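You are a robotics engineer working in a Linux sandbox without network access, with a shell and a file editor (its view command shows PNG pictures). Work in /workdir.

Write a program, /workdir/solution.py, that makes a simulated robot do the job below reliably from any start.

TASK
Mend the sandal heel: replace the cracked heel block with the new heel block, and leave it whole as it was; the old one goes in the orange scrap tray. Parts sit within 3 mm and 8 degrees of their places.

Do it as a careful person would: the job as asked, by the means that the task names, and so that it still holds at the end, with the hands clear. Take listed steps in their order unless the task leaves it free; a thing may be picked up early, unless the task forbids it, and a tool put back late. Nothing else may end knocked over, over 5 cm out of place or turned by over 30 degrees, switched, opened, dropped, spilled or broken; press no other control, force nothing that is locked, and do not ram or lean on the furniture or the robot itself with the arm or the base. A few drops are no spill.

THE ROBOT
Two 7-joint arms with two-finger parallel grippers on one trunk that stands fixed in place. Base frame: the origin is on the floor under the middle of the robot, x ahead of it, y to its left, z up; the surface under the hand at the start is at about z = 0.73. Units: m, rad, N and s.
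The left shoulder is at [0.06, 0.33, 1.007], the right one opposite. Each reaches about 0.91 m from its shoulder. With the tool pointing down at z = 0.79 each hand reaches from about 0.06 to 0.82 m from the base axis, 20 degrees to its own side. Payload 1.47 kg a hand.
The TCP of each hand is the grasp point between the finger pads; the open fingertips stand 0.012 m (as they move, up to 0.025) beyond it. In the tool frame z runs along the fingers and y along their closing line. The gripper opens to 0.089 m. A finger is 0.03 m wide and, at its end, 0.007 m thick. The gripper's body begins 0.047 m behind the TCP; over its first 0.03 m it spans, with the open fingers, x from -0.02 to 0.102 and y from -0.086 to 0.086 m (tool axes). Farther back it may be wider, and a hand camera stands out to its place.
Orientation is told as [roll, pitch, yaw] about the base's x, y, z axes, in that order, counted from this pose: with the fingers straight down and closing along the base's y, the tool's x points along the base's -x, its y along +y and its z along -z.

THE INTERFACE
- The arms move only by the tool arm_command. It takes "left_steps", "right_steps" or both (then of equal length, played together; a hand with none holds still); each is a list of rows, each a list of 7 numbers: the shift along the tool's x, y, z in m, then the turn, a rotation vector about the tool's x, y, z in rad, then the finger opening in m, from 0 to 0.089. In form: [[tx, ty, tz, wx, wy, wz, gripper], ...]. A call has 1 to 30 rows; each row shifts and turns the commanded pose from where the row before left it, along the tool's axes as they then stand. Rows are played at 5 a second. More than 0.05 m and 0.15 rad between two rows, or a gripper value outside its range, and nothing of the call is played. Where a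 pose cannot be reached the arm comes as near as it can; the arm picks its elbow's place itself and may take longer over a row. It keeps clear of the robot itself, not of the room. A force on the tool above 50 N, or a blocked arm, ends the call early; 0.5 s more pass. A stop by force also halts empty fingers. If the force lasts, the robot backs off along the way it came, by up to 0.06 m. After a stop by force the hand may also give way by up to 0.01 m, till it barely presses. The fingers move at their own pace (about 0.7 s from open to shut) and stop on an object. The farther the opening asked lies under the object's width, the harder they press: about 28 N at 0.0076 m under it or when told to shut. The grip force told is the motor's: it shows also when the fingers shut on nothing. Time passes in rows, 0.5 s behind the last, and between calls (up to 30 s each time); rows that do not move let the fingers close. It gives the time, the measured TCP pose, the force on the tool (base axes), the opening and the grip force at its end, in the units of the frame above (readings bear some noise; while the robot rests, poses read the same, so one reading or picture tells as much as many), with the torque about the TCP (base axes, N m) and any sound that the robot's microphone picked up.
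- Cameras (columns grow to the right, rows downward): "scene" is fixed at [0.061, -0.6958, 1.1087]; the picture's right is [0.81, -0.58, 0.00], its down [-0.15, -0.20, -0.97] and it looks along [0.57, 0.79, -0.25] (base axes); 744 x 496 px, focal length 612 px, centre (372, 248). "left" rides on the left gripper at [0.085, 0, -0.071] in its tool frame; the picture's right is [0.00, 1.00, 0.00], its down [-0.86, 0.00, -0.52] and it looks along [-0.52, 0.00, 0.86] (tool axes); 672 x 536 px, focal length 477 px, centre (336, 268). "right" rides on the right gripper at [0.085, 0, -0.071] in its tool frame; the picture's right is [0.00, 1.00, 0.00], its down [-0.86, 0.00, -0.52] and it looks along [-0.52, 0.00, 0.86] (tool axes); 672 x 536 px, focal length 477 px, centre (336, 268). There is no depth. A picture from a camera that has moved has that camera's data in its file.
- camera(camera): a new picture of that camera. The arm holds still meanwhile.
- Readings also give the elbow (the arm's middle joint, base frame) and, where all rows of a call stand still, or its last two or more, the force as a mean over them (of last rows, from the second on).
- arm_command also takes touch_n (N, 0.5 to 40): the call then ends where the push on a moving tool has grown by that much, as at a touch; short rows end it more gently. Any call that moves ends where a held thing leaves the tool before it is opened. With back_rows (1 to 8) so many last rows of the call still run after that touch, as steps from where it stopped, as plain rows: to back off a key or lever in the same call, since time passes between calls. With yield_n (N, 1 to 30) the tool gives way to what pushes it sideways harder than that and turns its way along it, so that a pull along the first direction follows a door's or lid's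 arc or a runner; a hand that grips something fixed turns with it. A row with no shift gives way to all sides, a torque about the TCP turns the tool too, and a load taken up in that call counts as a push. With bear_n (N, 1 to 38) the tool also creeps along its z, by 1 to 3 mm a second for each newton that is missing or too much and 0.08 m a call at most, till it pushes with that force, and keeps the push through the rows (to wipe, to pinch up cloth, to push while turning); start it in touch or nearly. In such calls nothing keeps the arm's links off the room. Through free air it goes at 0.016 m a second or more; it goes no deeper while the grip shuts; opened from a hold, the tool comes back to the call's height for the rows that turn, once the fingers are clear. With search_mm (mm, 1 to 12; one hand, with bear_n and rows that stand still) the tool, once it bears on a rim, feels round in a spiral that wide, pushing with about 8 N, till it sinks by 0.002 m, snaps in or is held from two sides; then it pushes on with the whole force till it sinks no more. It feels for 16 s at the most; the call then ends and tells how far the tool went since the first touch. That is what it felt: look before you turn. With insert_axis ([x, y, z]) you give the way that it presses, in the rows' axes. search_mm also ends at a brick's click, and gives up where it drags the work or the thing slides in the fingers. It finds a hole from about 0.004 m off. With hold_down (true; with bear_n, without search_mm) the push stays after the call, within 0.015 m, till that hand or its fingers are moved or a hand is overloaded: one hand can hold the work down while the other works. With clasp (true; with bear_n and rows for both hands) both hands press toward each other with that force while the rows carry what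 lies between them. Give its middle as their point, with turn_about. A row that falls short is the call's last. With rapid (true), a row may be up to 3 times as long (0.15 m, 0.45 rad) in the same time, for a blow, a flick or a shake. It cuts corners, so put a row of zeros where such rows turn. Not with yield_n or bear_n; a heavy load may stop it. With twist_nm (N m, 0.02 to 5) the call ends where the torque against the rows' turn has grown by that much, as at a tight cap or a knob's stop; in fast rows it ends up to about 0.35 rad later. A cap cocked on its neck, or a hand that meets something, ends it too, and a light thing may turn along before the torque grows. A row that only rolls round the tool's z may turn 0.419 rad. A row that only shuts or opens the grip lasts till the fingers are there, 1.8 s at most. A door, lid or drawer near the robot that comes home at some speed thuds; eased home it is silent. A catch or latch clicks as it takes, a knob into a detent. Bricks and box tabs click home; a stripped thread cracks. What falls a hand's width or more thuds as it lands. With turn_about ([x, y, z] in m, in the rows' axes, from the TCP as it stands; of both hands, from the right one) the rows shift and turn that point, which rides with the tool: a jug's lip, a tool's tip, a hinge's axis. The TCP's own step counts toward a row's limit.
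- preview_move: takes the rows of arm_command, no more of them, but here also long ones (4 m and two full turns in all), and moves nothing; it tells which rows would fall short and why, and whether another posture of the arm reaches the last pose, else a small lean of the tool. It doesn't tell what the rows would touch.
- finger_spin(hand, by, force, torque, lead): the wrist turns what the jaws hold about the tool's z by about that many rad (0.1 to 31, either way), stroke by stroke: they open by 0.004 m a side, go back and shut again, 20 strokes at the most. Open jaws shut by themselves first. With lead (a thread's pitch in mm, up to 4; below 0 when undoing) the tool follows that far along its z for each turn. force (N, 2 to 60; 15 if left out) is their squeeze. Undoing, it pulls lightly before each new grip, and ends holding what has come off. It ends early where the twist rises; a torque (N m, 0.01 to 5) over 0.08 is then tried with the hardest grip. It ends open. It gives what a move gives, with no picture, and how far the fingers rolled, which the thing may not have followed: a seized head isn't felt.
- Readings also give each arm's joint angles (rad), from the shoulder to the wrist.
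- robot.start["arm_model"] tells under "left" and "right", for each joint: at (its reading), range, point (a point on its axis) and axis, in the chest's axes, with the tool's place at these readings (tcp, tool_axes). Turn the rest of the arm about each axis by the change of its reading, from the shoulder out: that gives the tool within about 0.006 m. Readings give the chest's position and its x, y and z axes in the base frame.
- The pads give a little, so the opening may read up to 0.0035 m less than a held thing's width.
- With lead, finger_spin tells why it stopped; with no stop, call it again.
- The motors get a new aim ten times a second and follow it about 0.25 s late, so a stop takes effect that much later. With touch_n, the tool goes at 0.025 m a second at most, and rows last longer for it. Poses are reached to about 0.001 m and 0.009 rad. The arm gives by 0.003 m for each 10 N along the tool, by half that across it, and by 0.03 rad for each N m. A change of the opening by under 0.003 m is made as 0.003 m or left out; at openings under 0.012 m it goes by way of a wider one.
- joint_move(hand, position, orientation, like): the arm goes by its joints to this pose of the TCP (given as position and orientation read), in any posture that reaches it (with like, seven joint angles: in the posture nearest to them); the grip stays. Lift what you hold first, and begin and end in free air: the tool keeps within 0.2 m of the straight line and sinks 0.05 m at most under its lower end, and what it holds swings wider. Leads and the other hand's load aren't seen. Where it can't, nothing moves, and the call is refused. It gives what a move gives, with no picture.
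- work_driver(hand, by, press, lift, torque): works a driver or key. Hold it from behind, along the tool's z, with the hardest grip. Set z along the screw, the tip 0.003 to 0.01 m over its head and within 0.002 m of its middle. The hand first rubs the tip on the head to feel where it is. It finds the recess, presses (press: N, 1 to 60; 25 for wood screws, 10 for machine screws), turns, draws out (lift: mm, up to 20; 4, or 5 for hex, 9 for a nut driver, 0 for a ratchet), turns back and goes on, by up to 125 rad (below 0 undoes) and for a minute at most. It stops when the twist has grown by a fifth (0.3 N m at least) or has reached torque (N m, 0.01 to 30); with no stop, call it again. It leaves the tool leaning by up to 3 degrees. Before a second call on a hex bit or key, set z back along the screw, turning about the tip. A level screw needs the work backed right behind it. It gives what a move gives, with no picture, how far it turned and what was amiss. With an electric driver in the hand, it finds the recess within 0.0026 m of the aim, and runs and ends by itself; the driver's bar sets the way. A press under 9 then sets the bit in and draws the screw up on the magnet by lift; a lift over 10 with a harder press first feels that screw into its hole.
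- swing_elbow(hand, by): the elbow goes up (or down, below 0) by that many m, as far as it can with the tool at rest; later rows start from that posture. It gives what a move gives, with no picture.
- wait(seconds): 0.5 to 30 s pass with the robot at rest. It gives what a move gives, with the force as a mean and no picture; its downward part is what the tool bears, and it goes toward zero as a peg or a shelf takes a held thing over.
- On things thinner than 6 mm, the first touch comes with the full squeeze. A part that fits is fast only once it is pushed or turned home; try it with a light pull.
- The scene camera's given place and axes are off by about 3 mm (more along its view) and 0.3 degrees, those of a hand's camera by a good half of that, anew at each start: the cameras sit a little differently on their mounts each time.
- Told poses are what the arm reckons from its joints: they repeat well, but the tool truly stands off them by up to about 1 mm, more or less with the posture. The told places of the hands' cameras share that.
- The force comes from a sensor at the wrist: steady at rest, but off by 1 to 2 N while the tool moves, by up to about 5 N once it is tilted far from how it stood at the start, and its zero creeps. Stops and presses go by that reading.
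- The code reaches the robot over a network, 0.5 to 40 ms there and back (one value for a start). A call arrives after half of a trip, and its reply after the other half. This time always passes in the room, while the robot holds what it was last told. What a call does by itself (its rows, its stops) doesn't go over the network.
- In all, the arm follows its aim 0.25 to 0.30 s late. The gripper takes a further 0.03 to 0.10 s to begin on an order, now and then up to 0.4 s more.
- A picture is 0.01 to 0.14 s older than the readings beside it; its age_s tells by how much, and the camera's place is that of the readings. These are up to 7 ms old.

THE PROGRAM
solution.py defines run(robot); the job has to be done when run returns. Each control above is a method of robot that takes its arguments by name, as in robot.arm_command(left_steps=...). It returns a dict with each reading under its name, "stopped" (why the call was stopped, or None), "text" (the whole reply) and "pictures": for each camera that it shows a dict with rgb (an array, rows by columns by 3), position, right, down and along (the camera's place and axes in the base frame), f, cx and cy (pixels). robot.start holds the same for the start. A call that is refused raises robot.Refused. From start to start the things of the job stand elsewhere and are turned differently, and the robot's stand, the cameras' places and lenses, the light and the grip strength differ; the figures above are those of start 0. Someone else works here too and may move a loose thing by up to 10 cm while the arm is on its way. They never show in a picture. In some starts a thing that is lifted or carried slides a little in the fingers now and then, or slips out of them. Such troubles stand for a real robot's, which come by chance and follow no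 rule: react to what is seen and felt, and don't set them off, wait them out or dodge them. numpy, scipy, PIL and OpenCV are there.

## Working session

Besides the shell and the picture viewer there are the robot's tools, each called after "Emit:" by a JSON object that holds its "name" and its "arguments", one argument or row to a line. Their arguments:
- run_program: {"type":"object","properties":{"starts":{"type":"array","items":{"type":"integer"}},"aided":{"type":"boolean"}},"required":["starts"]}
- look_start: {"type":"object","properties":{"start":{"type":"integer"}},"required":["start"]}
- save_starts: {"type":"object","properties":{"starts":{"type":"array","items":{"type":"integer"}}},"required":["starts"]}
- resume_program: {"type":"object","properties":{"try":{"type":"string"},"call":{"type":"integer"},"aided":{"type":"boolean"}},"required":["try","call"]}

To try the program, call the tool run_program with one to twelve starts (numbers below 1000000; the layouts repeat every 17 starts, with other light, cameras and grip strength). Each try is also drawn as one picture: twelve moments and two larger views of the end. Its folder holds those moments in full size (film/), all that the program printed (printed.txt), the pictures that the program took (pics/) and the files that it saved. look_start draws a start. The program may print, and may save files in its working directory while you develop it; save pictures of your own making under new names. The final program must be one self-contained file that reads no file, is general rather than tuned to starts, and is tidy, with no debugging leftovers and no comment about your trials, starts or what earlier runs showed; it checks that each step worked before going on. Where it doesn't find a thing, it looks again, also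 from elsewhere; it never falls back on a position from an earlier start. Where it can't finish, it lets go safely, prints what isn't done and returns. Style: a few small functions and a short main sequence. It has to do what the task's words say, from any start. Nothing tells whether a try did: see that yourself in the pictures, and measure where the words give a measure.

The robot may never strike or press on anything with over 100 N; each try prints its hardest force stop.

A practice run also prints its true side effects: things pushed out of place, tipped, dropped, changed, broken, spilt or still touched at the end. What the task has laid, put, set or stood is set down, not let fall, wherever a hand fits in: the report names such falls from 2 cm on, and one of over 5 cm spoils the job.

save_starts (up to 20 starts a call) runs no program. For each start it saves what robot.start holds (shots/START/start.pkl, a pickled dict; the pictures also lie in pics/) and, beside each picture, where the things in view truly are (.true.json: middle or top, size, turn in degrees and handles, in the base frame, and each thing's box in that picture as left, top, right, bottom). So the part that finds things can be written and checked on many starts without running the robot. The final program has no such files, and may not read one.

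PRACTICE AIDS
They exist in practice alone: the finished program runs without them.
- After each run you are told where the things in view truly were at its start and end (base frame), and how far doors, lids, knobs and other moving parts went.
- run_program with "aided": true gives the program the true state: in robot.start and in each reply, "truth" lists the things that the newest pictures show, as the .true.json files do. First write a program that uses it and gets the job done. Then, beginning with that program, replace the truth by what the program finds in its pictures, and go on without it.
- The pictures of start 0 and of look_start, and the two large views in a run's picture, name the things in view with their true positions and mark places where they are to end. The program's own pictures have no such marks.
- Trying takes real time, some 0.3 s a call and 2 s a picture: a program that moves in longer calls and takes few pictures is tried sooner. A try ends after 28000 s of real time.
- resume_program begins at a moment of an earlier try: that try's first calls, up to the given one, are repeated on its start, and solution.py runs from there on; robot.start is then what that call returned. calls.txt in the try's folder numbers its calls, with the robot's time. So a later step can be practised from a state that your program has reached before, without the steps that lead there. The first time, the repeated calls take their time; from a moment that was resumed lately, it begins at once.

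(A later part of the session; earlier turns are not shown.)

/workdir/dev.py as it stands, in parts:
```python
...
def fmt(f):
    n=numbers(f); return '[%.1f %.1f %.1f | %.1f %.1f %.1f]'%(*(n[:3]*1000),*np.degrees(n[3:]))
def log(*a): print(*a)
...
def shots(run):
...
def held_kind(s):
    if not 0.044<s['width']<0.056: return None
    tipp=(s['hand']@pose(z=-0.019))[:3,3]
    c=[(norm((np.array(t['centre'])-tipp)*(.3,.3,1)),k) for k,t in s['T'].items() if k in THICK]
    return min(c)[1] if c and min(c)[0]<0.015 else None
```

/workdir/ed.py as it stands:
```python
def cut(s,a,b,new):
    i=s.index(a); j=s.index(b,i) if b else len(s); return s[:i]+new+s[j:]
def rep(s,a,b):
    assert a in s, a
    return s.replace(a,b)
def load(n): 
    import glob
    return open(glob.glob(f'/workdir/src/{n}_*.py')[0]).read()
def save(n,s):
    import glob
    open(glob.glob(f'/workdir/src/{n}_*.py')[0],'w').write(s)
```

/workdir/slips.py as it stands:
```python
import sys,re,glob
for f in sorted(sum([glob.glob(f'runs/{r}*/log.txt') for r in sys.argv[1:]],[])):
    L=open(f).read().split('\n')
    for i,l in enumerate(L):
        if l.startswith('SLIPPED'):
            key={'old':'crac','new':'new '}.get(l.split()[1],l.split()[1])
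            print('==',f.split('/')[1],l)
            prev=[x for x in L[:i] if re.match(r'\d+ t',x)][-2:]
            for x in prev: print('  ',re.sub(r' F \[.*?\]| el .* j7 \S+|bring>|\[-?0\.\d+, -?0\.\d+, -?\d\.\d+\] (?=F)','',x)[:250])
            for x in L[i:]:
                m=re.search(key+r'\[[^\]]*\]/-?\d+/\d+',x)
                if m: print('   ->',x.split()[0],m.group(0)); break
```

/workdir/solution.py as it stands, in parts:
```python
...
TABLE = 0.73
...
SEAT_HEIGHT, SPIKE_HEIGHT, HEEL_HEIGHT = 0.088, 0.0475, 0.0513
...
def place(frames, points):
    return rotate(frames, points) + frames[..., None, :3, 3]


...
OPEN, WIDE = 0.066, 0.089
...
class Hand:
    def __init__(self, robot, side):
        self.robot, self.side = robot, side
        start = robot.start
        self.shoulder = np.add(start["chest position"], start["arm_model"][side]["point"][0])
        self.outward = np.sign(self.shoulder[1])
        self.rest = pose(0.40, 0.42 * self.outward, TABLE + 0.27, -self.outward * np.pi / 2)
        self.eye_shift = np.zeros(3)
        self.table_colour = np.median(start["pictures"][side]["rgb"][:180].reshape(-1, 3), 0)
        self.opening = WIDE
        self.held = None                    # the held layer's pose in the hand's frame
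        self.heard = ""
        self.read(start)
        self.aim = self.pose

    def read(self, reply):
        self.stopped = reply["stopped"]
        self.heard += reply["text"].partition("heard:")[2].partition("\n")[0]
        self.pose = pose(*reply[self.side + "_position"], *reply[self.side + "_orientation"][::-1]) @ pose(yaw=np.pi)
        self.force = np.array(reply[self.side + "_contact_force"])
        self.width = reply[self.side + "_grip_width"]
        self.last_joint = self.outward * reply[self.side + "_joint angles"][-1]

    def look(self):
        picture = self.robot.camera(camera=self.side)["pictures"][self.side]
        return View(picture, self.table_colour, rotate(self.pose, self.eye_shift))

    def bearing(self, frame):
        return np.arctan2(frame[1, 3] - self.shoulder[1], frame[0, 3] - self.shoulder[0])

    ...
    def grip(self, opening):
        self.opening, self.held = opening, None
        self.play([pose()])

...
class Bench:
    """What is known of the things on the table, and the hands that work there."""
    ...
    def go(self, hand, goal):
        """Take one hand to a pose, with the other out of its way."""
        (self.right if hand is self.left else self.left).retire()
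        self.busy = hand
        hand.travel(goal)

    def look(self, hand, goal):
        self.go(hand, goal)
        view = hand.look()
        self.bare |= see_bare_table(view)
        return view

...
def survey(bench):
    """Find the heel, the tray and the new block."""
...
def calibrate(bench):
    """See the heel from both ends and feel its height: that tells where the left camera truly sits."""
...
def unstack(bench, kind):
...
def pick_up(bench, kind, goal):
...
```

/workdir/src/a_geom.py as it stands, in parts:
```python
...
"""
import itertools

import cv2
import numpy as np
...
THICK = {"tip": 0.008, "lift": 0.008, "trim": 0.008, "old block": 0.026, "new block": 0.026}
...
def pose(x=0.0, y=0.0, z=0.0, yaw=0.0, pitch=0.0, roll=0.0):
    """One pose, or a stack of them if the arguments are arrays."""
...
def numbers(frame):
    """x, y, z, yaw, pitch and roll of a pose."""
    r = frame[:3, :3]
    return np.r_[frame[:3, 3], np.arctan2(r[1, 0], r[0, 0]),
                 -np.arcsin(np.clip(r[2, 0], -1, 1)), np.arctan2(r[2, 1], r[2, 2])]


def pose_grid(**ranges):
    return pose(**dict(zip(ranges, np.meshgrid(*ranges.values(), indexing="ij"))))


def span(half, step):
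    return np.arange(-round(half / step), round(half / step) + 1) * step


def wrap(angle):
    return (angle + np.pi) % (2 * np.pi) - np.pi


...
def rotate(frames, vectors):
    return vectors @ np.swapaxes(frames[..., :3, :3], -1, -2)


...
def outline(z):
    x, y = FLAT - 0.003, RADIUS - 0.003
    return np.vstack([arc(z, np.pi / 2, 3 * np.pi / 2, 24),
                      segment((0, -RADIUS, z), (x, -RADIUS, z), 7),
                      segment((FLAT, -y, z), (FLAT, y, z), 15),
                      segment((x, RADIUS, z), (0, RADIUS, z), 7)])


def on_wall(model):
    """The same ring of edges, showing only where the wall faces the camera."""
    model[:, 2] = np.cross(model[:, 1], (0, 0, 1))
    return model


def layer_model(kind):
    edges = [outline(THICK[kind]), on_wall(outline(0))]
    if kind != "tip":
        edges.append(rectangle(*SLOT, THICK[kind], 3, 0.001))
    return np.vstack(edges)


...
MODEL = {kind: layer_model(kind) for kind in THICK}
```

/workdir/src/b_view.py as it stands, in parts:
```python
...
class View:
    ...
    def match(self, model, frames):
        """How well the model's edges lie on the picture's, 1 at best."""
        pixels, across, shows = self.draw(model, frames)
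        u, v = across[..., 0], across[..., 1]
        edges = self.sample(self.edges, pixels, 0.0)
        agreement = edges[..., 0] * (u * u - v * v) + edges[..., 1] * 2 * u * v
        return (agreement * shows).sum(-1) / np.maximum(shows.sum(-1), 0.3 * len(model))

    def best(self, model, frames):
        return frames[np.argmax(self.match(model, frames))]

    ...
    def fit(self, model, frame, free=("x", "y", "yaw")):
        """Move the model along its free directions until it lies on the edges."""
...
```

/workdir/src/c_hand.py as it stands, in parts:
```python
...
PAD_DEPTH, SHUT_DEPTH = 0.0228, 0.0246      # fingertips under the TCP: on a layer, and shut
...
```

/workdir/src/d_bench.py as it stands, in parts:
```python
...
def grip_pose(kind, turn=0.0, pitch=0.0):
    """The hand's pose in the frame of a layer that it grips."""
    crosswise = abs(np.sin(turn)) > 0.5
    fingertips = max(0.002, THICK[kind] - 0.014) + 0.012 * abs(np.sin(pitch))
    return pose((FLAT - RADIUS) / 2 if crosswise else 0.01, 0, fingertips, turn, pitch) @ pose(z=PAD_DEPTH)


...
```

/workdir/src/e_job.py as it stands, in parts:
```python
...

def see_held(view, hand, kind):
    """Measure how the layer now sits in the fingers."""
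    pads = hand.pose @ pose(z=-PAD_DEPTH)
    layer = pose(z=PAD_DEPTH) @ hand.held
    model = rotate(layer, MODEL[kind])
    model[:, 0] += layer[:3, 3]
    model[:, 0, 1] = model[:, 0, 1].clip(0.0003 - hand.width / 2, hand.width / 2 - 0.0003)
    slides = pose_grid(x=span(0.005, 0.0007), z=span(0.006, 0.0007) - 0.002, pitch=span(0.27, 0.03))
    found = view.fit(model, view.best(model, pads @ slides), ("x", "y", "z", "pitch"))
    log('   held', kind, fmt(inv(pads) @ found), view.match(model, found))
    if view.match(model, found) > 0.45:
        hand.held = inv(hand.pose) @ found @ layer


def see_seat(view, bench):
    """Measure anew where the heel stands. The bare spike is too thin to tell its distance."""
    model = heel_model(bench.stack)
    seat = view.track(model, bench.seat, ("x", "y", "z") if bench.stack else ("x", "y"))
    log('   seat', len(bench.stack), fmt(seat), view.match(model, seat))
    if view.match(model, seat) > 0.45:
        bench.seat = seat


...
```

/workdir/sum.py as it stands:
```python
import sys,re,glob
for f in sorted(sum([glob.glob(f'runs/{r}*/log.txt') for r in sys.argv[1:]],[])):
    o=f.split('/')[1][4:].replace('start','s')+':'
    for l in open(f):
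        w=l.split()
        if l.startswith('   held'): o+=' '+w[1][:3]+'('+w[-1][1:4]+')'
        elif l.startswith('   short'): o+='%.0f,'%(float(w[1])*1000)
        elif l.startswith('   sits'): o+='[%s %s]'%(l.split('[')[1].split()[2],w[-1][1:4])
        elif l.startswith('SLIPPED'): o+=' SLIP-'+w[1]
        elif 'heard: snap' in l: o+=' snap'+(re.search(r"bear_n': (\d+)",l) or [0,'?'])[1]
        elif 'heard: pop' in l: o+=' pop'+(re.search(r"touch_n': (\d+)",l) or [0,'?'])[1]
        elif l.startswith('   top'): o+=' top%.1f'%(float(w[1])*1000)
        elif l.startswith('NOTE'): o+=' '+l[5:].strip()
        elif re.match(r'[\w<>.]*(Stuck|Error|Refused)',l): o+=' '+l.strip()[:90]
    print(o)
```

View /workdir/o.png

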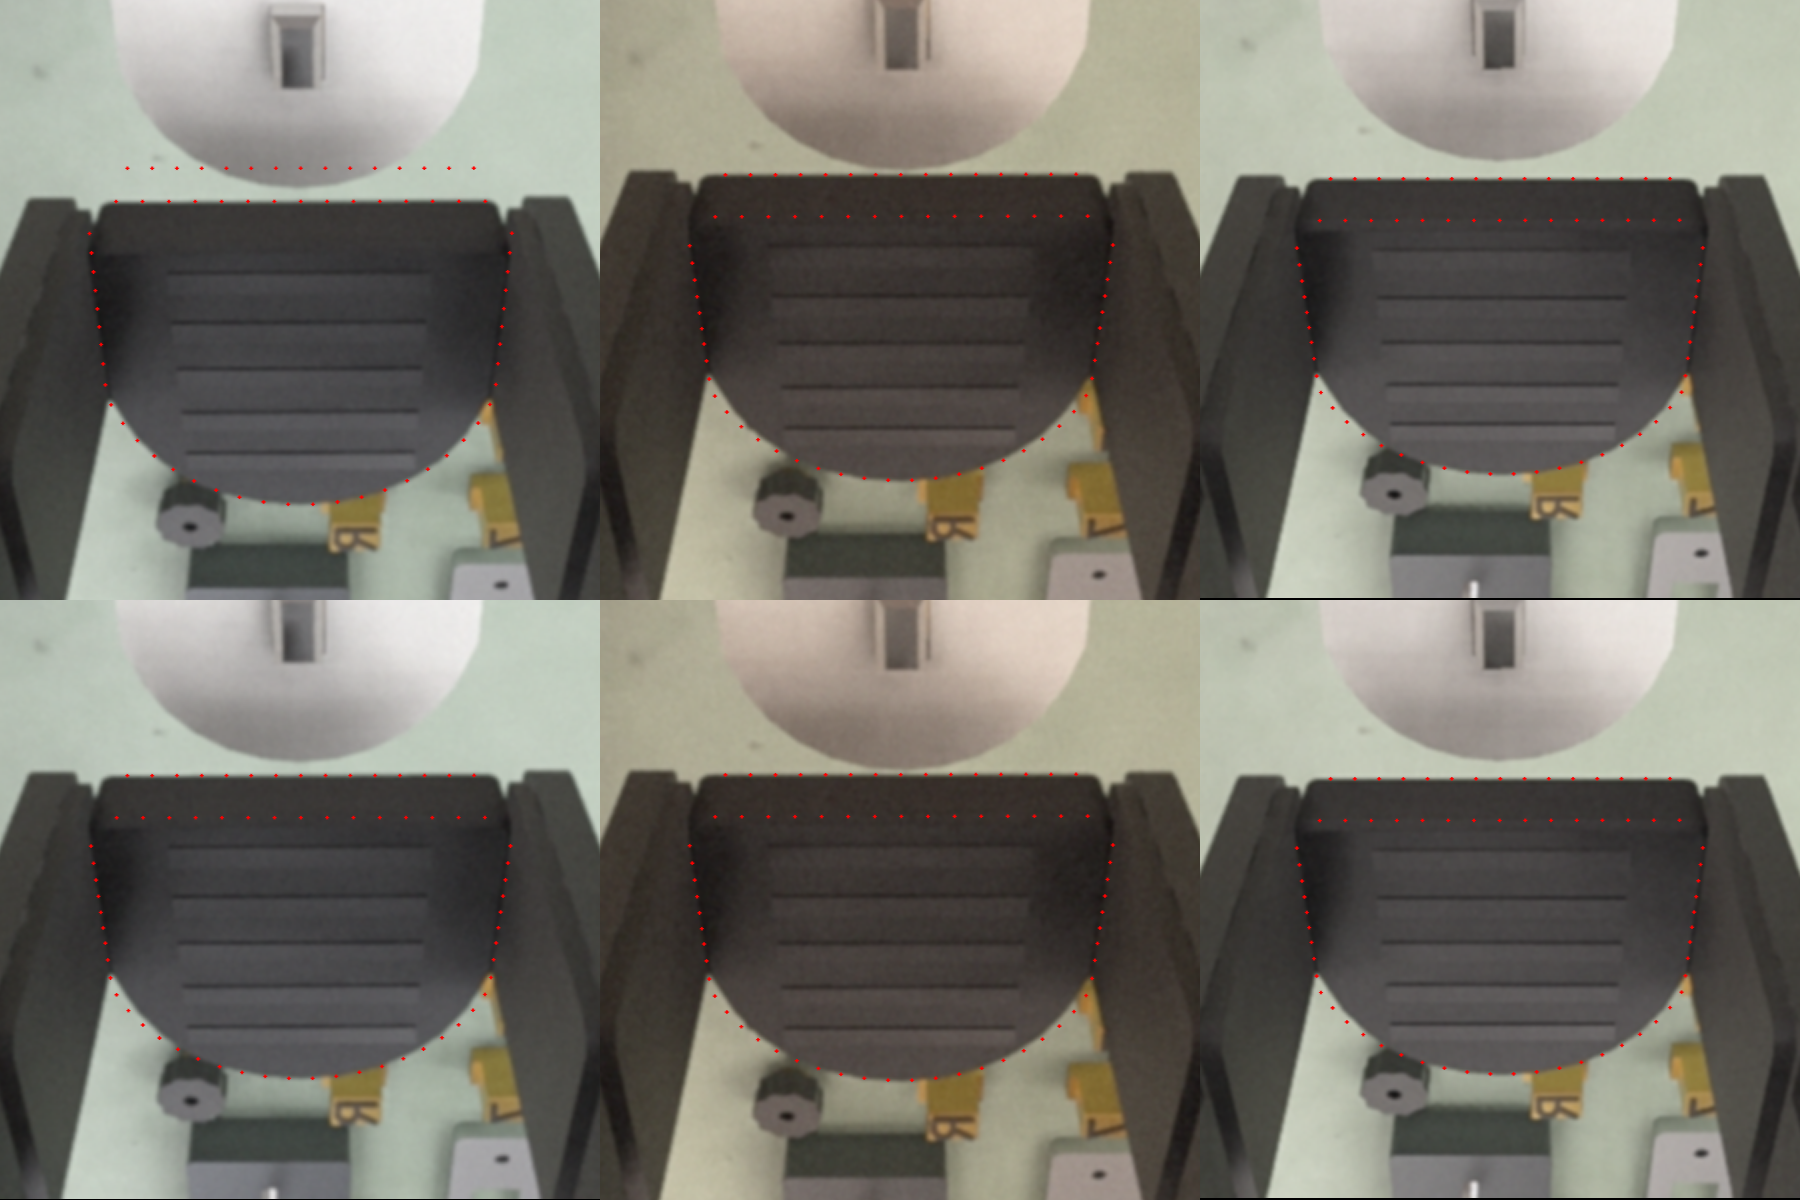

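```bash
cd /workdir && grep -h "   grip" runs/01[0-5]_*/log.txt | awk '{print $2,$3,$4,$(NF-3),$(NF-2)}' | sed 's/\[[-0-9.]*//' | sort | uniq -c; grep -h "press_tip_home>press" runs/015_start2/log.txt runs/015_start9/log.txt | cut -c1-200; grep -h "touch_tip>shift" runs/015_start{2,9,30,10}/log.txt | cut -c1-130; python3 slips.py 008 009 010 011 012 014 | cut -c1-170
```

```text
     21 lift left  0.0 -0.0
      1 lift left  0.0 -11.5
      1 lift left  90.0 -0.0
      1 lift right  -90.0 22.9
      8 new block left 0.0 -0.0
      2 new block left 0.0 -11.5
      1 new block left 0.0 -22.9
      1 new block left 0.0 11.5
     14 new block left 180.0 -0.0
      3 new block left 180.0 11.5
      2 new block left 90.0 -0.0
      2 new block left 90.0 -22.9
      2 new block right 180.0 -0.0
     24 old block right 0.0 -0.0
      3 old block right 180.0 -0.0
      1 old block right 90.0 -0.0
     14 tip left  0.0 -0.0
      1 tip left  0.0 -11.5
     26 trim left  0.0 -0.0
      1 trim left  90.0 -22.9
258 t359 L press_tip_home>press 8 {'bear_n': 14} [0.6118, 0.1303, 0.8947] [-0.011, 0.0, 1.567] F [-1.5, 2.1, 13.7] w 0.0 el 1.25 j7 -1.098  
259 t361 L press_tip_home>press 8 {'bear_n': 20} [0.6137, 0.1302, 0.8947] [-0.018, 0.0, 1.567] F [-1.6, 3.1, 19.9] w 0.0 el 1.25 j7 -1.098  
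260 t363 L press_tip_home>press 8 {'bear_n': 26} [0.6146, 0.1299, 0.8946] [-0.023, 0.0, 1.568] F [-2.5, 4.3, 26.4] w 0.0 el 1.25 j7 -1.096  
261 t365 L press_tip_home>press 8 {'bear_n': 32} [0.616, 0.1297, 0.8946] [-0.028, 0.0, 1.567] F [-3.4, 4.3, 32.9] w 0.0 el 1.24 j7 -1.094  
262 t367 L press_tip_home>press 8 {'bear_n': 38} [0.6162, 0.1302, 0.8935] [-0.033, 0.002, 1.567] F [-4.3, 5.5, 38.3] w 0.0 el 1.25 j7 -1.094  ['heard: snap']
252 t334 L press_tip_home>press 8 {'bear_n': 14} [0.711, 0.1821, 0.8943] [-0.014, 0.007, 1.568] F [-1.4, 1.3, 13.5] w 0.0 el 1.18 j7 -1.34  
253 t336 L press_tip_home>press 8 {'bear_n': 20} [0.7126, 0.1822, 0.8943] [-0.019, 0.009, 1.567] F [-2.8, 1.7, 20.0] w 0.0 el 1.18 j7 -1.34  
254 t338 L press_tip_home>press 8 {'bear_n': 26} [0.7139, 0.182, 0.8937] [-0.028, 0.01, 1.567] F [-2.0, 2.0, 24.8] w 0.0 el 1.18 j7 -1.34  
255 t340 L press_tip_home>press 8 {'bear_n': 32} [0.7152, 0.1822, 0.8931] [-0.037, 0.007, 1.566] F [-2.7, 2.6, 32.3] w 0.0 el 1.18 j7 -1.34  ['heard: snap']
15 t30 L calibrate>touch_tip>shift>move 16 {'touch_n': 3} [0.6098, 0.1309, 0.894] [-0.002, 0.0, 1.571] F [-0.3, 0.4, 0.9] w 0.0 el
257 t357 L press_tip_home>touch_tip>shift>move 16 {'touch_n': 3} [0.6094, 0.1306, 0.8949] [-0.003, 0.002, 1.566] F [0.1, 0.5, 1.1]
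268 t376 L press_tip_home>touch_tip>shift>move 16 {'touch_n': 3} [0.6094, 0.1307, 0.8938] [0.0, 0.005, 1.574] F [0.1, 0.6, 0.6] w 
20 t37 L calibrate>touch_tip>shift>move 16 {'touch_n': 3} [0.71, 0.1808, 0.8932] [0.0, -0.002, 1.569] F [-0.7, 0.3, 1.0] w 0.0 el 
251 t332 L press_tip_home>touch_tip>shift>move 16 {'touch_n': 3} [0.7095, 0.1822, 0.8945] [0.0, 0.007, 1.567] F [-0.3, 0.2, 0.0] w
262 t349 L press_tip_home>touch_tip>shift>move 16 {'touch_n': 3} [0.7098, 0.1814, 0.8933] [0.0, -0.005, 1.568] F [-0.5, 0.4, 0.4] 
14 t29 L calibrate>touch_tip>shift>move 16 {'touch_n': 3} [0.6606, 0.1806, 0.8937] [0.004, 0.0, 1.567] F [-0.1, -0.1, 0.3] w 0.0 e
238 t336 L press_tip_home>touch_tip>shift>move 16 {'touch_n': 3} [0.6603, 0.1808, 0.8948] [-0.002, 0.002, 1.567] F [0.2, -0.2, 0.1
247 t351 L press_tip_home>touch_tip>shift>move 16 {'touch_n': 3} [0.66, 0.1809, 0.8936] [-0.002, 0.002, 1.567] F [0.3, -0.3, 0.0] 
15 t31 L calibrate>touch_tip>shift>move 16 {'touch_n': 3} [0.6605, 0.0805, 0.894] [0.0, -0.004, 1.567] F [-0.1, -0.1, 0.9] w 0.0 e
261 t352 L press_tip_home>touch_tip>shift>move 16 {'touch_n': 3} [0.66, 0.0802, 0.8947] [0.002, -0.002, 1.566] F [-0.5, -0.2, 0.7]
270 t368 L press_tip_home>touch_tip>shift>move 16 {'touch_n': 3} [0.6601, 0.0799, 0.8938] [0.002, -0.002, 1.565] F [0.0, 0.0, 0.7]
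== 009_start5 SLIPPED tip
   188 t263 L pick_up>grasp>settle>move 1  [0.4505, 0.2029, 0.7551] F [0.0, 0.0, 0.0] w 0.0656  
   189 t264 L pick_up>grasp>grip 1  [0.4505, 0.2028, 0.7551] F [0.1, -0.1, -0.1] w 0.0424  
   -> 190 tip[372,169,734]/-85/0
== 010_start0 SLIPPED old block
   106 t161 R pick_up>grasp>settle>move 1  [0.4401, 0.0047, 0.7643] F [0.0, -0.1, 0.2] w 0.0661  
   107 t162 R pick_up>grasp>grip 1  [0.4405, 0.0046, 0.7652] F [0.0, -0.2, 0.0] w 0.0432  
   -> 108 crac[483,42,743]/-3/0
== 010_start3 SLIPPED new block
   124 t181 L pick_up>look>go>travel>move 10  [0.3867, 0.1285, 0.9303] F [0.7, 0.0, -0.1] w 0.0664  
   125 t182 L pick_up>look>go>travel>move 4  [0.3862, 0.1292, 0.8261] F [0.2, -0.4, 0.3] w 0.0664  
   -> 127 new [398,127,743]/169/0
== 010_start3 SLIPPED new block
   134 t191 L pick_up>look>go>travel>move 10  [0.3857, 0.1297, 0.9306] F [-0.1, 0.1, -0.3] w 0.066  
   135 t192 L pick_up>look>go>travel>move 4  [0.3864, 0.1294, 0.8255] F [0.0, 0.0, 0.2] w 0.066  
   -> 137 new [398,127,743]/169/0
== 010_start9 SLIPPED old block
   114 t170 R pick_up>grasp>grip 1  [0.4591, -0.0021, 0.7651] F [-0.1, -0.2, 0.5] w 0.052  
   116 t172 R pick_up>shift>move 4  [0.4587, -0.0024, 0.815] F [-0.7, -0.5, -0.4] w 0.0432 STOP:stopped in row 4 (right hand): the held thing left the tool; the comma ['s
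   -> 117 crac[444,-1,743]/-1/0
== 010_start9 SLIPPED lift
   207 t283 L mount>look>go>travel>move 5  [0.5183, 0.1601, 0.9284] F [-0.3, 0.1, -0.6] w 0.05  
   208 t285 L mount>look>go>travel>move 7  [0.6569, 0.1866, 0.929] F [0.0, 0.1, -0.5] w 0.0428 STOP:stopped in row 6 (left hand): the held thing left the tool; the comman
   -> 209 lift[617,175,734]/-111/0
== 011_start0 SLIPPED new block
   163 t238 L mount>line_up>look>go>travel>move 4  [0.4627, -0.0403, 0.9291] F [-0.1, 0.2, -0.3] w 0.0519  
   164 t239 L mount>line_up>look>go>travel>move 30  [0.4756, -0.0335, 0.9296] F [-0.2, 0.3, -0.4] w 0.0432 STOP:stopped in row 4 (left hand): the held thing left the tool
   -> 165 new [442,-51,744]/-11/3
== 011_start0 SLIPPED trim
   209 t301 L pick_up>grasp>settle>move 1  [0.4502, 0.0491, 0.7552] F [0.1, 0.7, -0.3] w 0.0655  
   210 t302 L pick_up>grasp>grip 1  [0.4502, 0.0491, 0.7552] F [0.1, 0.5, -0.1] w 0.0429  
   -> 211 trim[385,88,734]/-88/0
== 011_start12 SLIPPED old block
   96 t148 L park>go>travel>move 1  [0.6583, 0.1711, 0.9298] F [0.1, 0.4, -0.2] w 0.0519  
   97 t152 L park>go>travel>move 12  [0.4701, 0.0105, 0.9293] F [0.5, 0.1, -0.1] w 0.0412 STOP:stopped in row 12 (left hand): the held thing left the tool; the comma ['he
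   -> 98 crac[506,33,743]/59/180
== 011_start12 SLIPPED new block
   144 t211 L mount>line_up>look>go>travel>move 4  [0.4784, 0.1836, 0.9306] F [0.0, 0.2, -0.1] w 0.0519  
   145 t212 L mount>line_up>look>go>travel>move 20  [0.5176, 0.1876, 0.9309] F [0.0, 0.2, 0.2] w 0.0428 STOP:stopped in row 5 (left hand): the held thing left the tool; t
   -> 146 new [513,195,743]/93/1
== 011_start13 SLIPPED lift
   202 t275 L pick_up>grasp>settle>move 1  [0.4098, 0.2512, 0.7553] F [0.1, 0.3, -0.2] w 0.0665  
   203 t276 L pick_up>grasp>grip 1  [0.4098, 0.2512, 0.7553] F [0.2, 0.4, -0.2] w 0.0432  
   -> 204 lift[412,194,734]/-92/0
== 011_start16 SLIPPED trim
   166 t249 L pick_up>shift>move 4  [0.5512, 0.3492, 0.8046] F [-0.1, -0.2, 0.2] w 0.0521  
   167 t250 L mount>line_up>look>go>travel>move 5  [0.5502, 0.35, 0.9051] F [0.1, 0.1, -0.2] w 0.0433 STOP:stopped in row 5 (left hand): the held thing left the tool; the
   -> 168 trim[553,323,734]/-153/0
== 011_start7 SLIPPED new block
   137 t201 L pick_up>grasp>grip 1  [0.5905, 0.2553, 0.7652] F [0.1, 0.0, 0.0] w 0.0518  
   138 t203 L pick_up>shift>move 4  [0.5909, 0.2554, 0.8152] F [-0.1, -0.1, 0.1] w 0.0432 STOP:stopped in row 4 (left hand): the held thing left the tool; the comman ['st
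   -> 139 new [595,248,743]/71/0
== 014_start14 SLIPPED old block
   89 t130 L unstack>grasp>grip 1  [0.6095, 0.2212, 0.8525] F [-0.6, -0.3, 0.3] w 0.052  
   90 t131 L unstack>shift>move 11 {'touch_n': 6} [0.6098, 0.2214, 0.8775] F [-0.4, 0.2, 0.1] w 0.0413 STOP:stopped in row 6 (left hand): the held thing left the tool; th
   -> 95 crac[609,233,831]/-90/0
== 014_start14 SLIPPED trim
   180 t248 L pick_up>shift>move 4  [0.4502, 0.1097, 0.8052] F [-0.4, -0.1, -0.4] w 0.052  
   181 t250 L mount>line_up>look>go>travel>move 5  [0.4509, 0.1095, 0.8816] F [-0.4, 0.0, 0.2] w 0.0428 STOP:stopped in row 4 (left hand): the held thing left the tool; t
   -> 183 trim[451,124,734]/-89/0
```

```bash
cd /workdir && cp -r src src_v15 && python3 - <<'E'
from ed import *
s=load('a')
s=rep(s,"import itertools\n\n","")
s=rep(s,'''def layer_model(kind):''','''def silhouette(kind):
    """Only the edges where a layer ends against what is behind it."""
    return np.vstack([on_wall(outline(THICK[kind])) * [[1], [1], [-1]], on_wall(outline(0))])


def layer_model(kind):''')
save('a',s)
s=load('e')
s=cut(s,"def see_held(","def see_seat(",'''def see_held(view, hand, kind):
    """Measure how the layer now sits in the fingers."""
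    pads, layer = hand.pose @ pose(z=-PAD_DEPTH), pose(z=PAD_DEPTH) @ hand.held
    rim, model = rotate(layer, silhouette(kind)), rotate(layer, MODEL[kind])
    for edges in (rim, model):
        edges[:, 0] += layer[:3, 3]
        edges[:, 0, 1] = edges[:, 0, 1].clip(0.0003 - hand.width / 2, hand.width / 2 - 0.0003)
    slides = pose_grid(x=span(0.005, 0.0007), z=span(0.006, 0.0007) - 0.002, pitch=span(0.27, 0.03))
    found = view.fit(model, view.best(np.vstack([rim, rim, model]), pads @ slides), ("x", "y", "z", "pitch"))
    log('   held', kind, fmt(inv(pads) @ found), view.match(model, found))
    if view.match(model, found) > 0.45:
        hand.held = inv(hand.pose) @ found @ layer


''')
save('e',s)
E
cat > t11.py <<'E'
from dev import *
import types, dev
out=[]
dev.log=lambda *a:out.append(a)
for run in sorted(sum([glob.glob('runs/%s*'%a) for a in sys.argv[1:]],[])):
    seen=set(); o=run[5:]+' '
    for s in shots(run):
        k=held_kind(s) if s['cam']=='left' else None
        if k not in('tip','lift') or not('line_up' in s['who']): continue
        t=s['T'][k]
        turn=round(wrap(numbers(s['hand'])[3]-np.radians(t['yaw']))/(np.pi/2))*np.pi/2
        h=types.SimpleNamespace(pose=s['hand'],width=s['width'],held=inv(grip_pose(k,turn,0 if k in seen else round(numbers(s['hand'])[4]/0.2)*0.2))); seen.add(k)
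        t0=time.time(); see_held(s['view'](),h,k)
        f=h.pose@h.held; c=(f@pose(-0.002,0,0.0045 if k=='tip' else 0.004))[:3,3]
        o+=' %s e%s tilt %.1f/%.1f m%.2f'%(k,np.round((c-t['centre'])*1000,1),np.degrees(np.arccos(f[2,2])),t['tilt'],out[-1][-1])
    if seen: print(o)
print(time.time()-t0)
E
python3 t11.py 014 015 011
```

```text
011_start0  lift e[ 0.2 -0.2 -0.8] tilt 0.2/0.0 m0.80 lift e[ 0.2  0.6 -0.6] tilt 0.3/0.0 m0.80 lift e[ 0.4  0.4 -0.5] tilt 0.4/0.0 m0.80 lift e[ 0.3  0.6 -0.2] tilt 0.3/0.0 m0.80 lift e[-0.4  0.7 -0.3] tilt 0.3/0.0 m0.80
011_start11  lift e[-0.1 -1.   0.2] tilt 0.4/0.0 m0.71 lift e[-0.3 -1.4  0.4] tilt 0.9/1.0 m0.72 lift e[-0.5 -1.5  0.4] tilt 0.9/1.0 m0.72 lift e[-0.2 -1.6  0.4] tilt 0.8/1.0 m0.72 lift e[-0.  -0.9 -0.1] tilt 0.8/1.0 m0.73
011_start12  lift e[-0.7 -0.5 -0.3] tilt 0.0/0.0 m0.76 tip e[-0.3 -0.3  0.1] tilt 0.2/0.0 m0.63
011_start13  lift e[-0.4 -0.6 -1.1] tilt 0.8/0.0 m0.74 lift e[-0.6 -0.4 -0.3] tilt 1.0/2.0 m0.67 lift e[-0.1 -0.2 -1.2] tilt 1.5/2.0 m0.67 lift e[-0.3  0.  -0.9] tilt 1.2/2.0 m0.68 lift e[-0.5 -0.1 -0.5] tilt 2.4/3.0 m0.67
011_start16  lift e[-0.1  0.3 -0.1] tilt 0.2/0.0 m0.74 lift e[-0.2  0.1  0.2] tilt 0.9/1.0 m0.74 lift e[-0.5  0.2 -0.8] tilt 0.8/1.0 m0.76 lift e[-0.6  0.4  0. ] tilt 1.9/2.0 m0.71 lift e[-0.3  0.2  0. ] tilt 2.3/2.0 m0.71
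011_start6  lift e[ 1.1 -0.   2.3] tilt 0.1/0.0 m0.84 lift e[0.5 0.4 2.7] tilt 3.6/3.0 m0.84 lift e[ 0.9 -0.2  2.8] tilt 0.5/0.0 m0.87 tip e[1.1 0.2 3.5] tilt 0.3/0.0 m0.68
011_start7  lift e[ 0.3  0.3 -0.6] tilt 0.5/0.0 m0.84 lift e[ 0.4  0.5 -0.7] tilt 0.6/1.0 m0.83 lift e[ 0.4  0.5 -0.9] tilt 0.9/1.0 m0.83 lift e[-0.4  0.1 -1.2] tilt 0.8/1.0 m0.84 lift e[-0.5 -1.   1. ] tilt 5.2/5.0 m0.80
014_start14  lift e[0.8 0.3 0.8] tilt 0.4/0.0 m0.79 tip e[ 1.   0.5 -0.4] tilt 0.5/0.0 m0.78
014_start7  lift e[-0.3 -0.2  0.5] tilt 0.4/0.0 m0.82 tip e[ 0.2  0.9 -1.3] tilt 1.1/0.0 m0.67
015_start10  lift e[0.2 0.6 0. ] tilt 0.2/0.0 m0.85 tip e[-0.1  1.2 -0.5] tilt 0.7/0.0 m0.80
015_start16  lift e[-0.1  0.6 -1.2] tilt 0.3/0.0 m0.75 tip e[ 0.4  0.5 -0.2] tilt 0.5/0.0 m0.68
015_start2  lift e[-0.   0.2 -0. ] tilt 0.1/0.0 m0.70 tip e[0.2 0.7 0.1] tilt 0.3/0.0 m0.56 tip e[-0.3  0.4  0.9] tilt 7.2/7.0 m0.79
015_start28  lift e[ 0.1 -0.5  0.4] tilt 0.5/0.0 m0.75 tip e[-0.3 -0.2  0.5] tilt 0.3/0.0 m0.61 tip e[-0.1  0.   0.7] tilt 6.6/6.0 m0.74
015_start30  lift e[-0.6  0.6 -0.4] tilt 0.5/0.0 m0.78 tip e[ 0.1  1.1 -0.3] tilt 0.7/1.0 m0.80
015_start32  lift e[-0.7 -0.7 -0. ] tilt 0.2/0.0 m0.79 tip e[-0.   0.4  0.1] tilt 0.1/0.0 m0.71 tip e[-0.2 -0.6  0.8] tilt 6.4/6.0 m0.83
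015_start9  lift e[ 0.3  0.2 -0.3] tilt 2.4/2.0 m0.76 tip e[ 0.2  1.2 -1.2] tilt 0.4/0.0 m0.69
0.5245931148529053
```

```bash
cd /workdir && cat > exp_drop.py <<'E'
NM={'tip':'heel tip','lift':'heel lift','trim':'heel trim','new block':'new heel block','old block':'cracked heel block'}
def _run(robot):
    bench=Bench(robot); survey(bench); calibrate(bench); L=bench.left
    log('   calib', fmt(bench.seat), bench.left.eye_shift)
    rng=np.random.default_rng(int(L.table_colour.sum()*7+robot.start['left_position'][0]*1e4))
    for kind in ('tip','lift','trim','old block','new block'):
        try:
            hand=unstack(bench,kind) if kind in bench.stack else pick_up(bench,kind,'heel')
            if hand is not L: hand.grip(OPEN); return
            a=rng.uniform(0,6.28); r=rng.uniform(0.01,0.05)
            g=bench.seat@pose(r*np.cos(a),r*np.sin(a),SPIKE_HEIGHT+rng.uniform(0.015,0.05),rng.uniform(-.3,.3),rng.uniform(-.15,.1),rng.uniform(-.15,.15))@inv(L.held)
            bench.go(L,g); L.grip(WIDE)
        except Slipped: log('SLIPPED',kind); L.grip(WIDE)
        for dx in (-0.08,0.08):
            for dy in (-0.05,0.05):
                at=pose(*(bench.seat[:2,3]+(dx,dy-0.02)),TABLE+0.35)
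                bench.look(L,at@pose(yaw=L.bearing(at),pitch=-0.3)@pose(-0.085,0,-0.071))
        t=[t for t in robot.truth if t['name']==NM[kind]]
        if t:
            c=place(inv(bench.seat),np.array([t[0]['centre']]))[0]
            log('NOTE',kind,np.round((c+(0,0,SEAT_HEIGHT))*1000).astype(int),'tilt',t[0]['tilt'])
            if norm(c[:2])<0.05 and c[2]>0: return
        else: log('NOTE',kind,'unseen')
E
cat src/*.py shim.py exp_drop.py > solution.py
```

```text
(no output)
```

Emit:
{"name": "run_program", "arguments": {
  "starts": [35,43],
  "aided": true
}}

```text
start 35: the program ran to its end; ended at 91 s after 58 calls; force stops 0; side effects: none; picture: runs/016_start35/film.png
truly, at the start (base frame, m): new heel block middle [0.596, 0.12, 0.743], turned 28.0 degrees; heel trim middle [0.71, 0.183, 0.848], turned -90.0 degrees; heel lift middle [0.71, 0.183, 0.856], turned -90.0 degrees; heel tip middle [0.71, 0.183, 0.865], turned -90.0 degrees; cracked heel block middle [0.71, 0.182, 0.831], turned -90.0 degrees; orange scrap tray top [0.67, -0.145, 0.734], turned -90.0 degrees
truly, at the end (base frame, m): new heel block middle [0.596, 0.12, 0.743], turned 28.0 degrees; heel trim middle [0.71, 0.183, 0.848], turned -90.0 degrees; heel lift middle [0.71, 0.183, 0.856], turned -89.0 degrees; heel tip middle [0.731, 0.193, 0.865], turned -94.0 degrees; cracked heel block middle [0.71, 0.183, 0.831], turned -90.0 degrees; orange scrap tray top [0.67, -0.145, 0.734], turned -90.0 degrees; lasted sandal middle [0.71, 0.093, 0.804], turned -90.0 degrees; heeling cradle middle [0.71, 0.095, 0.777], turned -90.0 degrees; thumb nut middle [0.755, 0.4, 0.738], turned -180.0 degrees; letter l slug middle [0.69, 0.405, 0.742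], turned -90.0 degrees; letter i slug middle [0.63, 0.405, 0.742], turned -90.0 degrees; heel leaflet middle [0.979, 0.352, 0.863], turned -90.0 degrees; letter r slug middle [0.69, 0.455, 0.742], turned -90.0 degrees; thumb nut middle [0.755, 0.46, 0.738], turned -180.0 degrees; figure seven slug middle [0.63, 0.455, 0.742], turned -90.0 degrees; scrap tray middle [0.67, -0.145, 0.745], turned -90.0 degrees

start 43: the program ran to its end; ended at 226 s after 169 calls; force stops 0; side effects: wj heel old was dropped, not set down; picture: runs/016_start43/film.png
truly, at the start (base frame, m): new heel block middle [0.687, 0.283, 0.743], turned -101.0 degrees; heel trim middle [0.71, 0.182, 0.848], turned -90.0 degrees; heel lift middle [0.71, 0.182, 0.856], turned -90.0 degrees; heel tip middle [0.71, 0.182, 0.865], turned -90.0 degrees; cracked heel block middle [0.71, 0.182, 0.831], turned -90.0 degrees; orange scrap tray top [0.67, -0.145, 0.734], turned -90.0 degrees; scrap tray middle [0.67, -0.145, 0.745], turned -90.0 degrees; lasted sandal middle [0.71, 0.092, 0.804], turned -90.0 degrees; letter i slug middle [0.63, 0.405, 0.742], turned -90.0 degrees
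truly, at the end (base frame, m): new heel block middle [0.469, 0.138, 0.743], turned -18.0 degrees; heel trim middle [0.697, 0.129, 0.841], turned 89.0 degrees; heel lift middle [0.703, 0.131, 0.831], turned 87.0 degrees; heel tip middle [0.767, 0.016, 0.744], turned 18.0 degrees; cracked heel block middle [0.839, 0.362, 0.743], turned 170.0 degrees; lasted sandal middle [0.71, 0.093, 0.804], turned -90.0 degrees; heeling cradle middle [0.71, 0.095, 0.777], turned -90.0 degrees; thumb nut middle [0.755, 0.4, 0.738], turned 180.0 degrees; letter l slug middle [0.69, 0.405, 0.742], turned -90.0 degrees; heel leaflet middle [0.979, 0.334, 0.863], turned -92.0 degrees; letter i slug middle [0.63, 0.405, 0.742], turned -90.0 degrees; letter r slug middle [0.69, 0.455, 0.742], turned -90.0 degrees; thumb nut middle [0.755, 0.46, 0.738], turned 180.0 degrees; figure seven slug middle [0.63, 0.455, 0.742], turned -90.0 degrees; scrap tray middle [0.67, -0.145, 0.745], turned -90.0 degrees
```

```bash
cd /workdir && python3 sum.py 016; cat mont.py
```

```text
s35: pop15 tip [-12  20 134] tilt 14
s43: pop15 tip [163  59  15] tilt 160 lift [ 50  -5 102] tilt 158 trim [ 52 -11 112] tilt 158 old block [-182  130   14] tilt 0 new block [  44 -239   14] tilt 180
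import sys
from PIL import Image, ImageDraw
def mont(out,files,cols=3,scale=1.0):
    ims=[Image.open(f).convert('RGB') for f in files]
    w=max(i.size[0] for i in ims);h=max(i.size[1] for i in ims)
    rows=(len(ims)+cols-1)//cols
    M=Image.new('RGB',(w*cols,h*rows))
    for i,im in enumerate(ims):
        ImageDraw.Draw(im).text((4,4),files[i][-40:],fill=(255,0,0))
        M.paste(im,((i%cols)*w,(i//cols)*h))
    if scale!=1: M=M.resize((int(M.size[0]*scale),int(M.size[1]*scale)),Image.LANCZOS)
    M.save(out)
if __name__=='__main__':
    mont(sys.argv[1],sys.argv[4:],int(sys.argv[2]),float(sys.argv[3]))
```

```bash
cd /workdir && A=($(ls runs/016_start35/pics/*.png | tail -4)); B=($(ls runs/016_start43/pics/*.png | tail -4)); python3 mont.py o.png 3 0.8 ${A[0]} ${A[2]} ${A[3]} ${B[0]} ${B[2]} ${B[3]}
```

```text
(no output)
```

View /workdir/o.png

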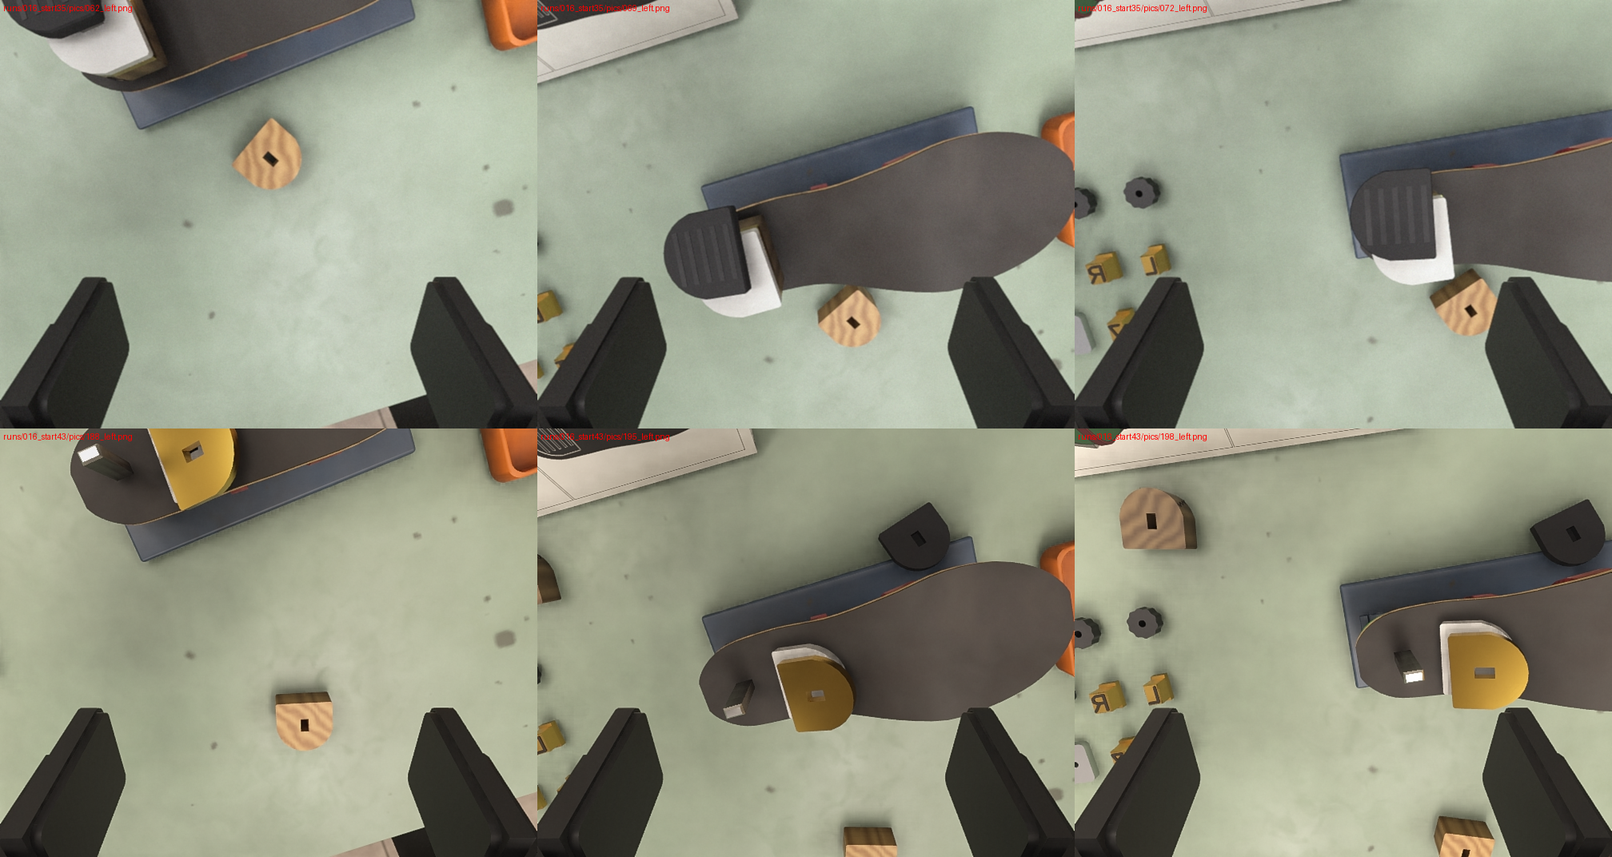

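```bash
cd /workdir && python3 - <<'E'
s=open('exp_drop.py').read()
s=s.replace("('tip','lift','trim','old block','new block')","('new block','tip','lift','trim','old block')")
s=s.replace("if hand is not L: hand.grip(OPEN); return","if hand is not L or hand.held[0,0]<0.5 and hand.held[0,0]>-0.5: hand.grip(OPEN); continue")
s=s.replace("""        for dx in (-0.08,0.08):
            for dy in (-0.05,0.05):
                at=pose(*(bench.seat[:2,3]+(dx,dy-0.02)),TABLE+0.35)
                bench.look(L,at@pose(yaw=L.bearing(at),pitch=-0.3)@pose(-0.085,0,-0.071))
        t=[t for t in robot.truth if t['name']==NM[kind]]""","""        t=[]
        for dx in (-0.06,0.07):
            for dy in (-0.04,0.04):
                at=pose(*(bench.seat[:2,3]+(dx,-0.02)),TABLE+0.35)
                bench.look(L,at@pose(yaw=L.bearing(at),pitch=-0.3)@pose(-0.085,dy,-0.071))
                t+=[t for t in robot.truth if t['name']==NM[kind]]""")
s=s.replace("r=rng.uniform(0.01,0.05)","r=rng.uniform(0.015,0.07)").replace("if norm(c[:2])<0.05 and c[2]>0: return","if c[2]>0 and (norm(c[:2])<0.05 or kind=='new block'): return")
open('exp_drop.py','w').write(s)
import pickle
m=pickle.load(open('shots/0/start.pkl','rb'))['arm_model']['left']
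for k in m: print(k,m[k])
E
cat src/*.py shim.py exp_drop.py > solution.py
```

```text
at [0.97128, -0.4489, -0.32463, 2.01516, -0.13945, 1.55509, -2.46161]
range [[-3.05433, 3.05433], [-2.02458, 2.05949], [-3.05433, 3.05433], [-0.05236, 3.15905], [-3.05433, 3.05433], [-1.65806, 3.10669], [-3.05433, 3.05433]]
point [[0.06, 0.33, 0.0], [0.06, 0.33, 0.0], [-0.0117, 0.435, 0.264], [0.0274, 0.4074, 0.2856], [0.3015, 0.1999, 0.3568], [0.3015, 0.1999, 0.3568], [0.3607, 0.1522, 0.2598]]
axis [[0.0, 0.0, -1.0], [0.8256, 0.5643, 0.0], [0.2449, -0.3582, -0.901], [0.6203, 0.772, -0.1384], [-0.778, 0.628, 0.0161], [0.6281, 0.7781, 0.0006], [-0.0001, -0.0007, 1.0]]
slides [False, False, False, False, False, False, False]
tcp [0.3607, 0.1523, 0.11]
tool_axes [[-1.0, -0.0009, -0.0001], [-0.0009, 1.0, 0.0007], [0.0001, 0.0007, -1.0]]
```

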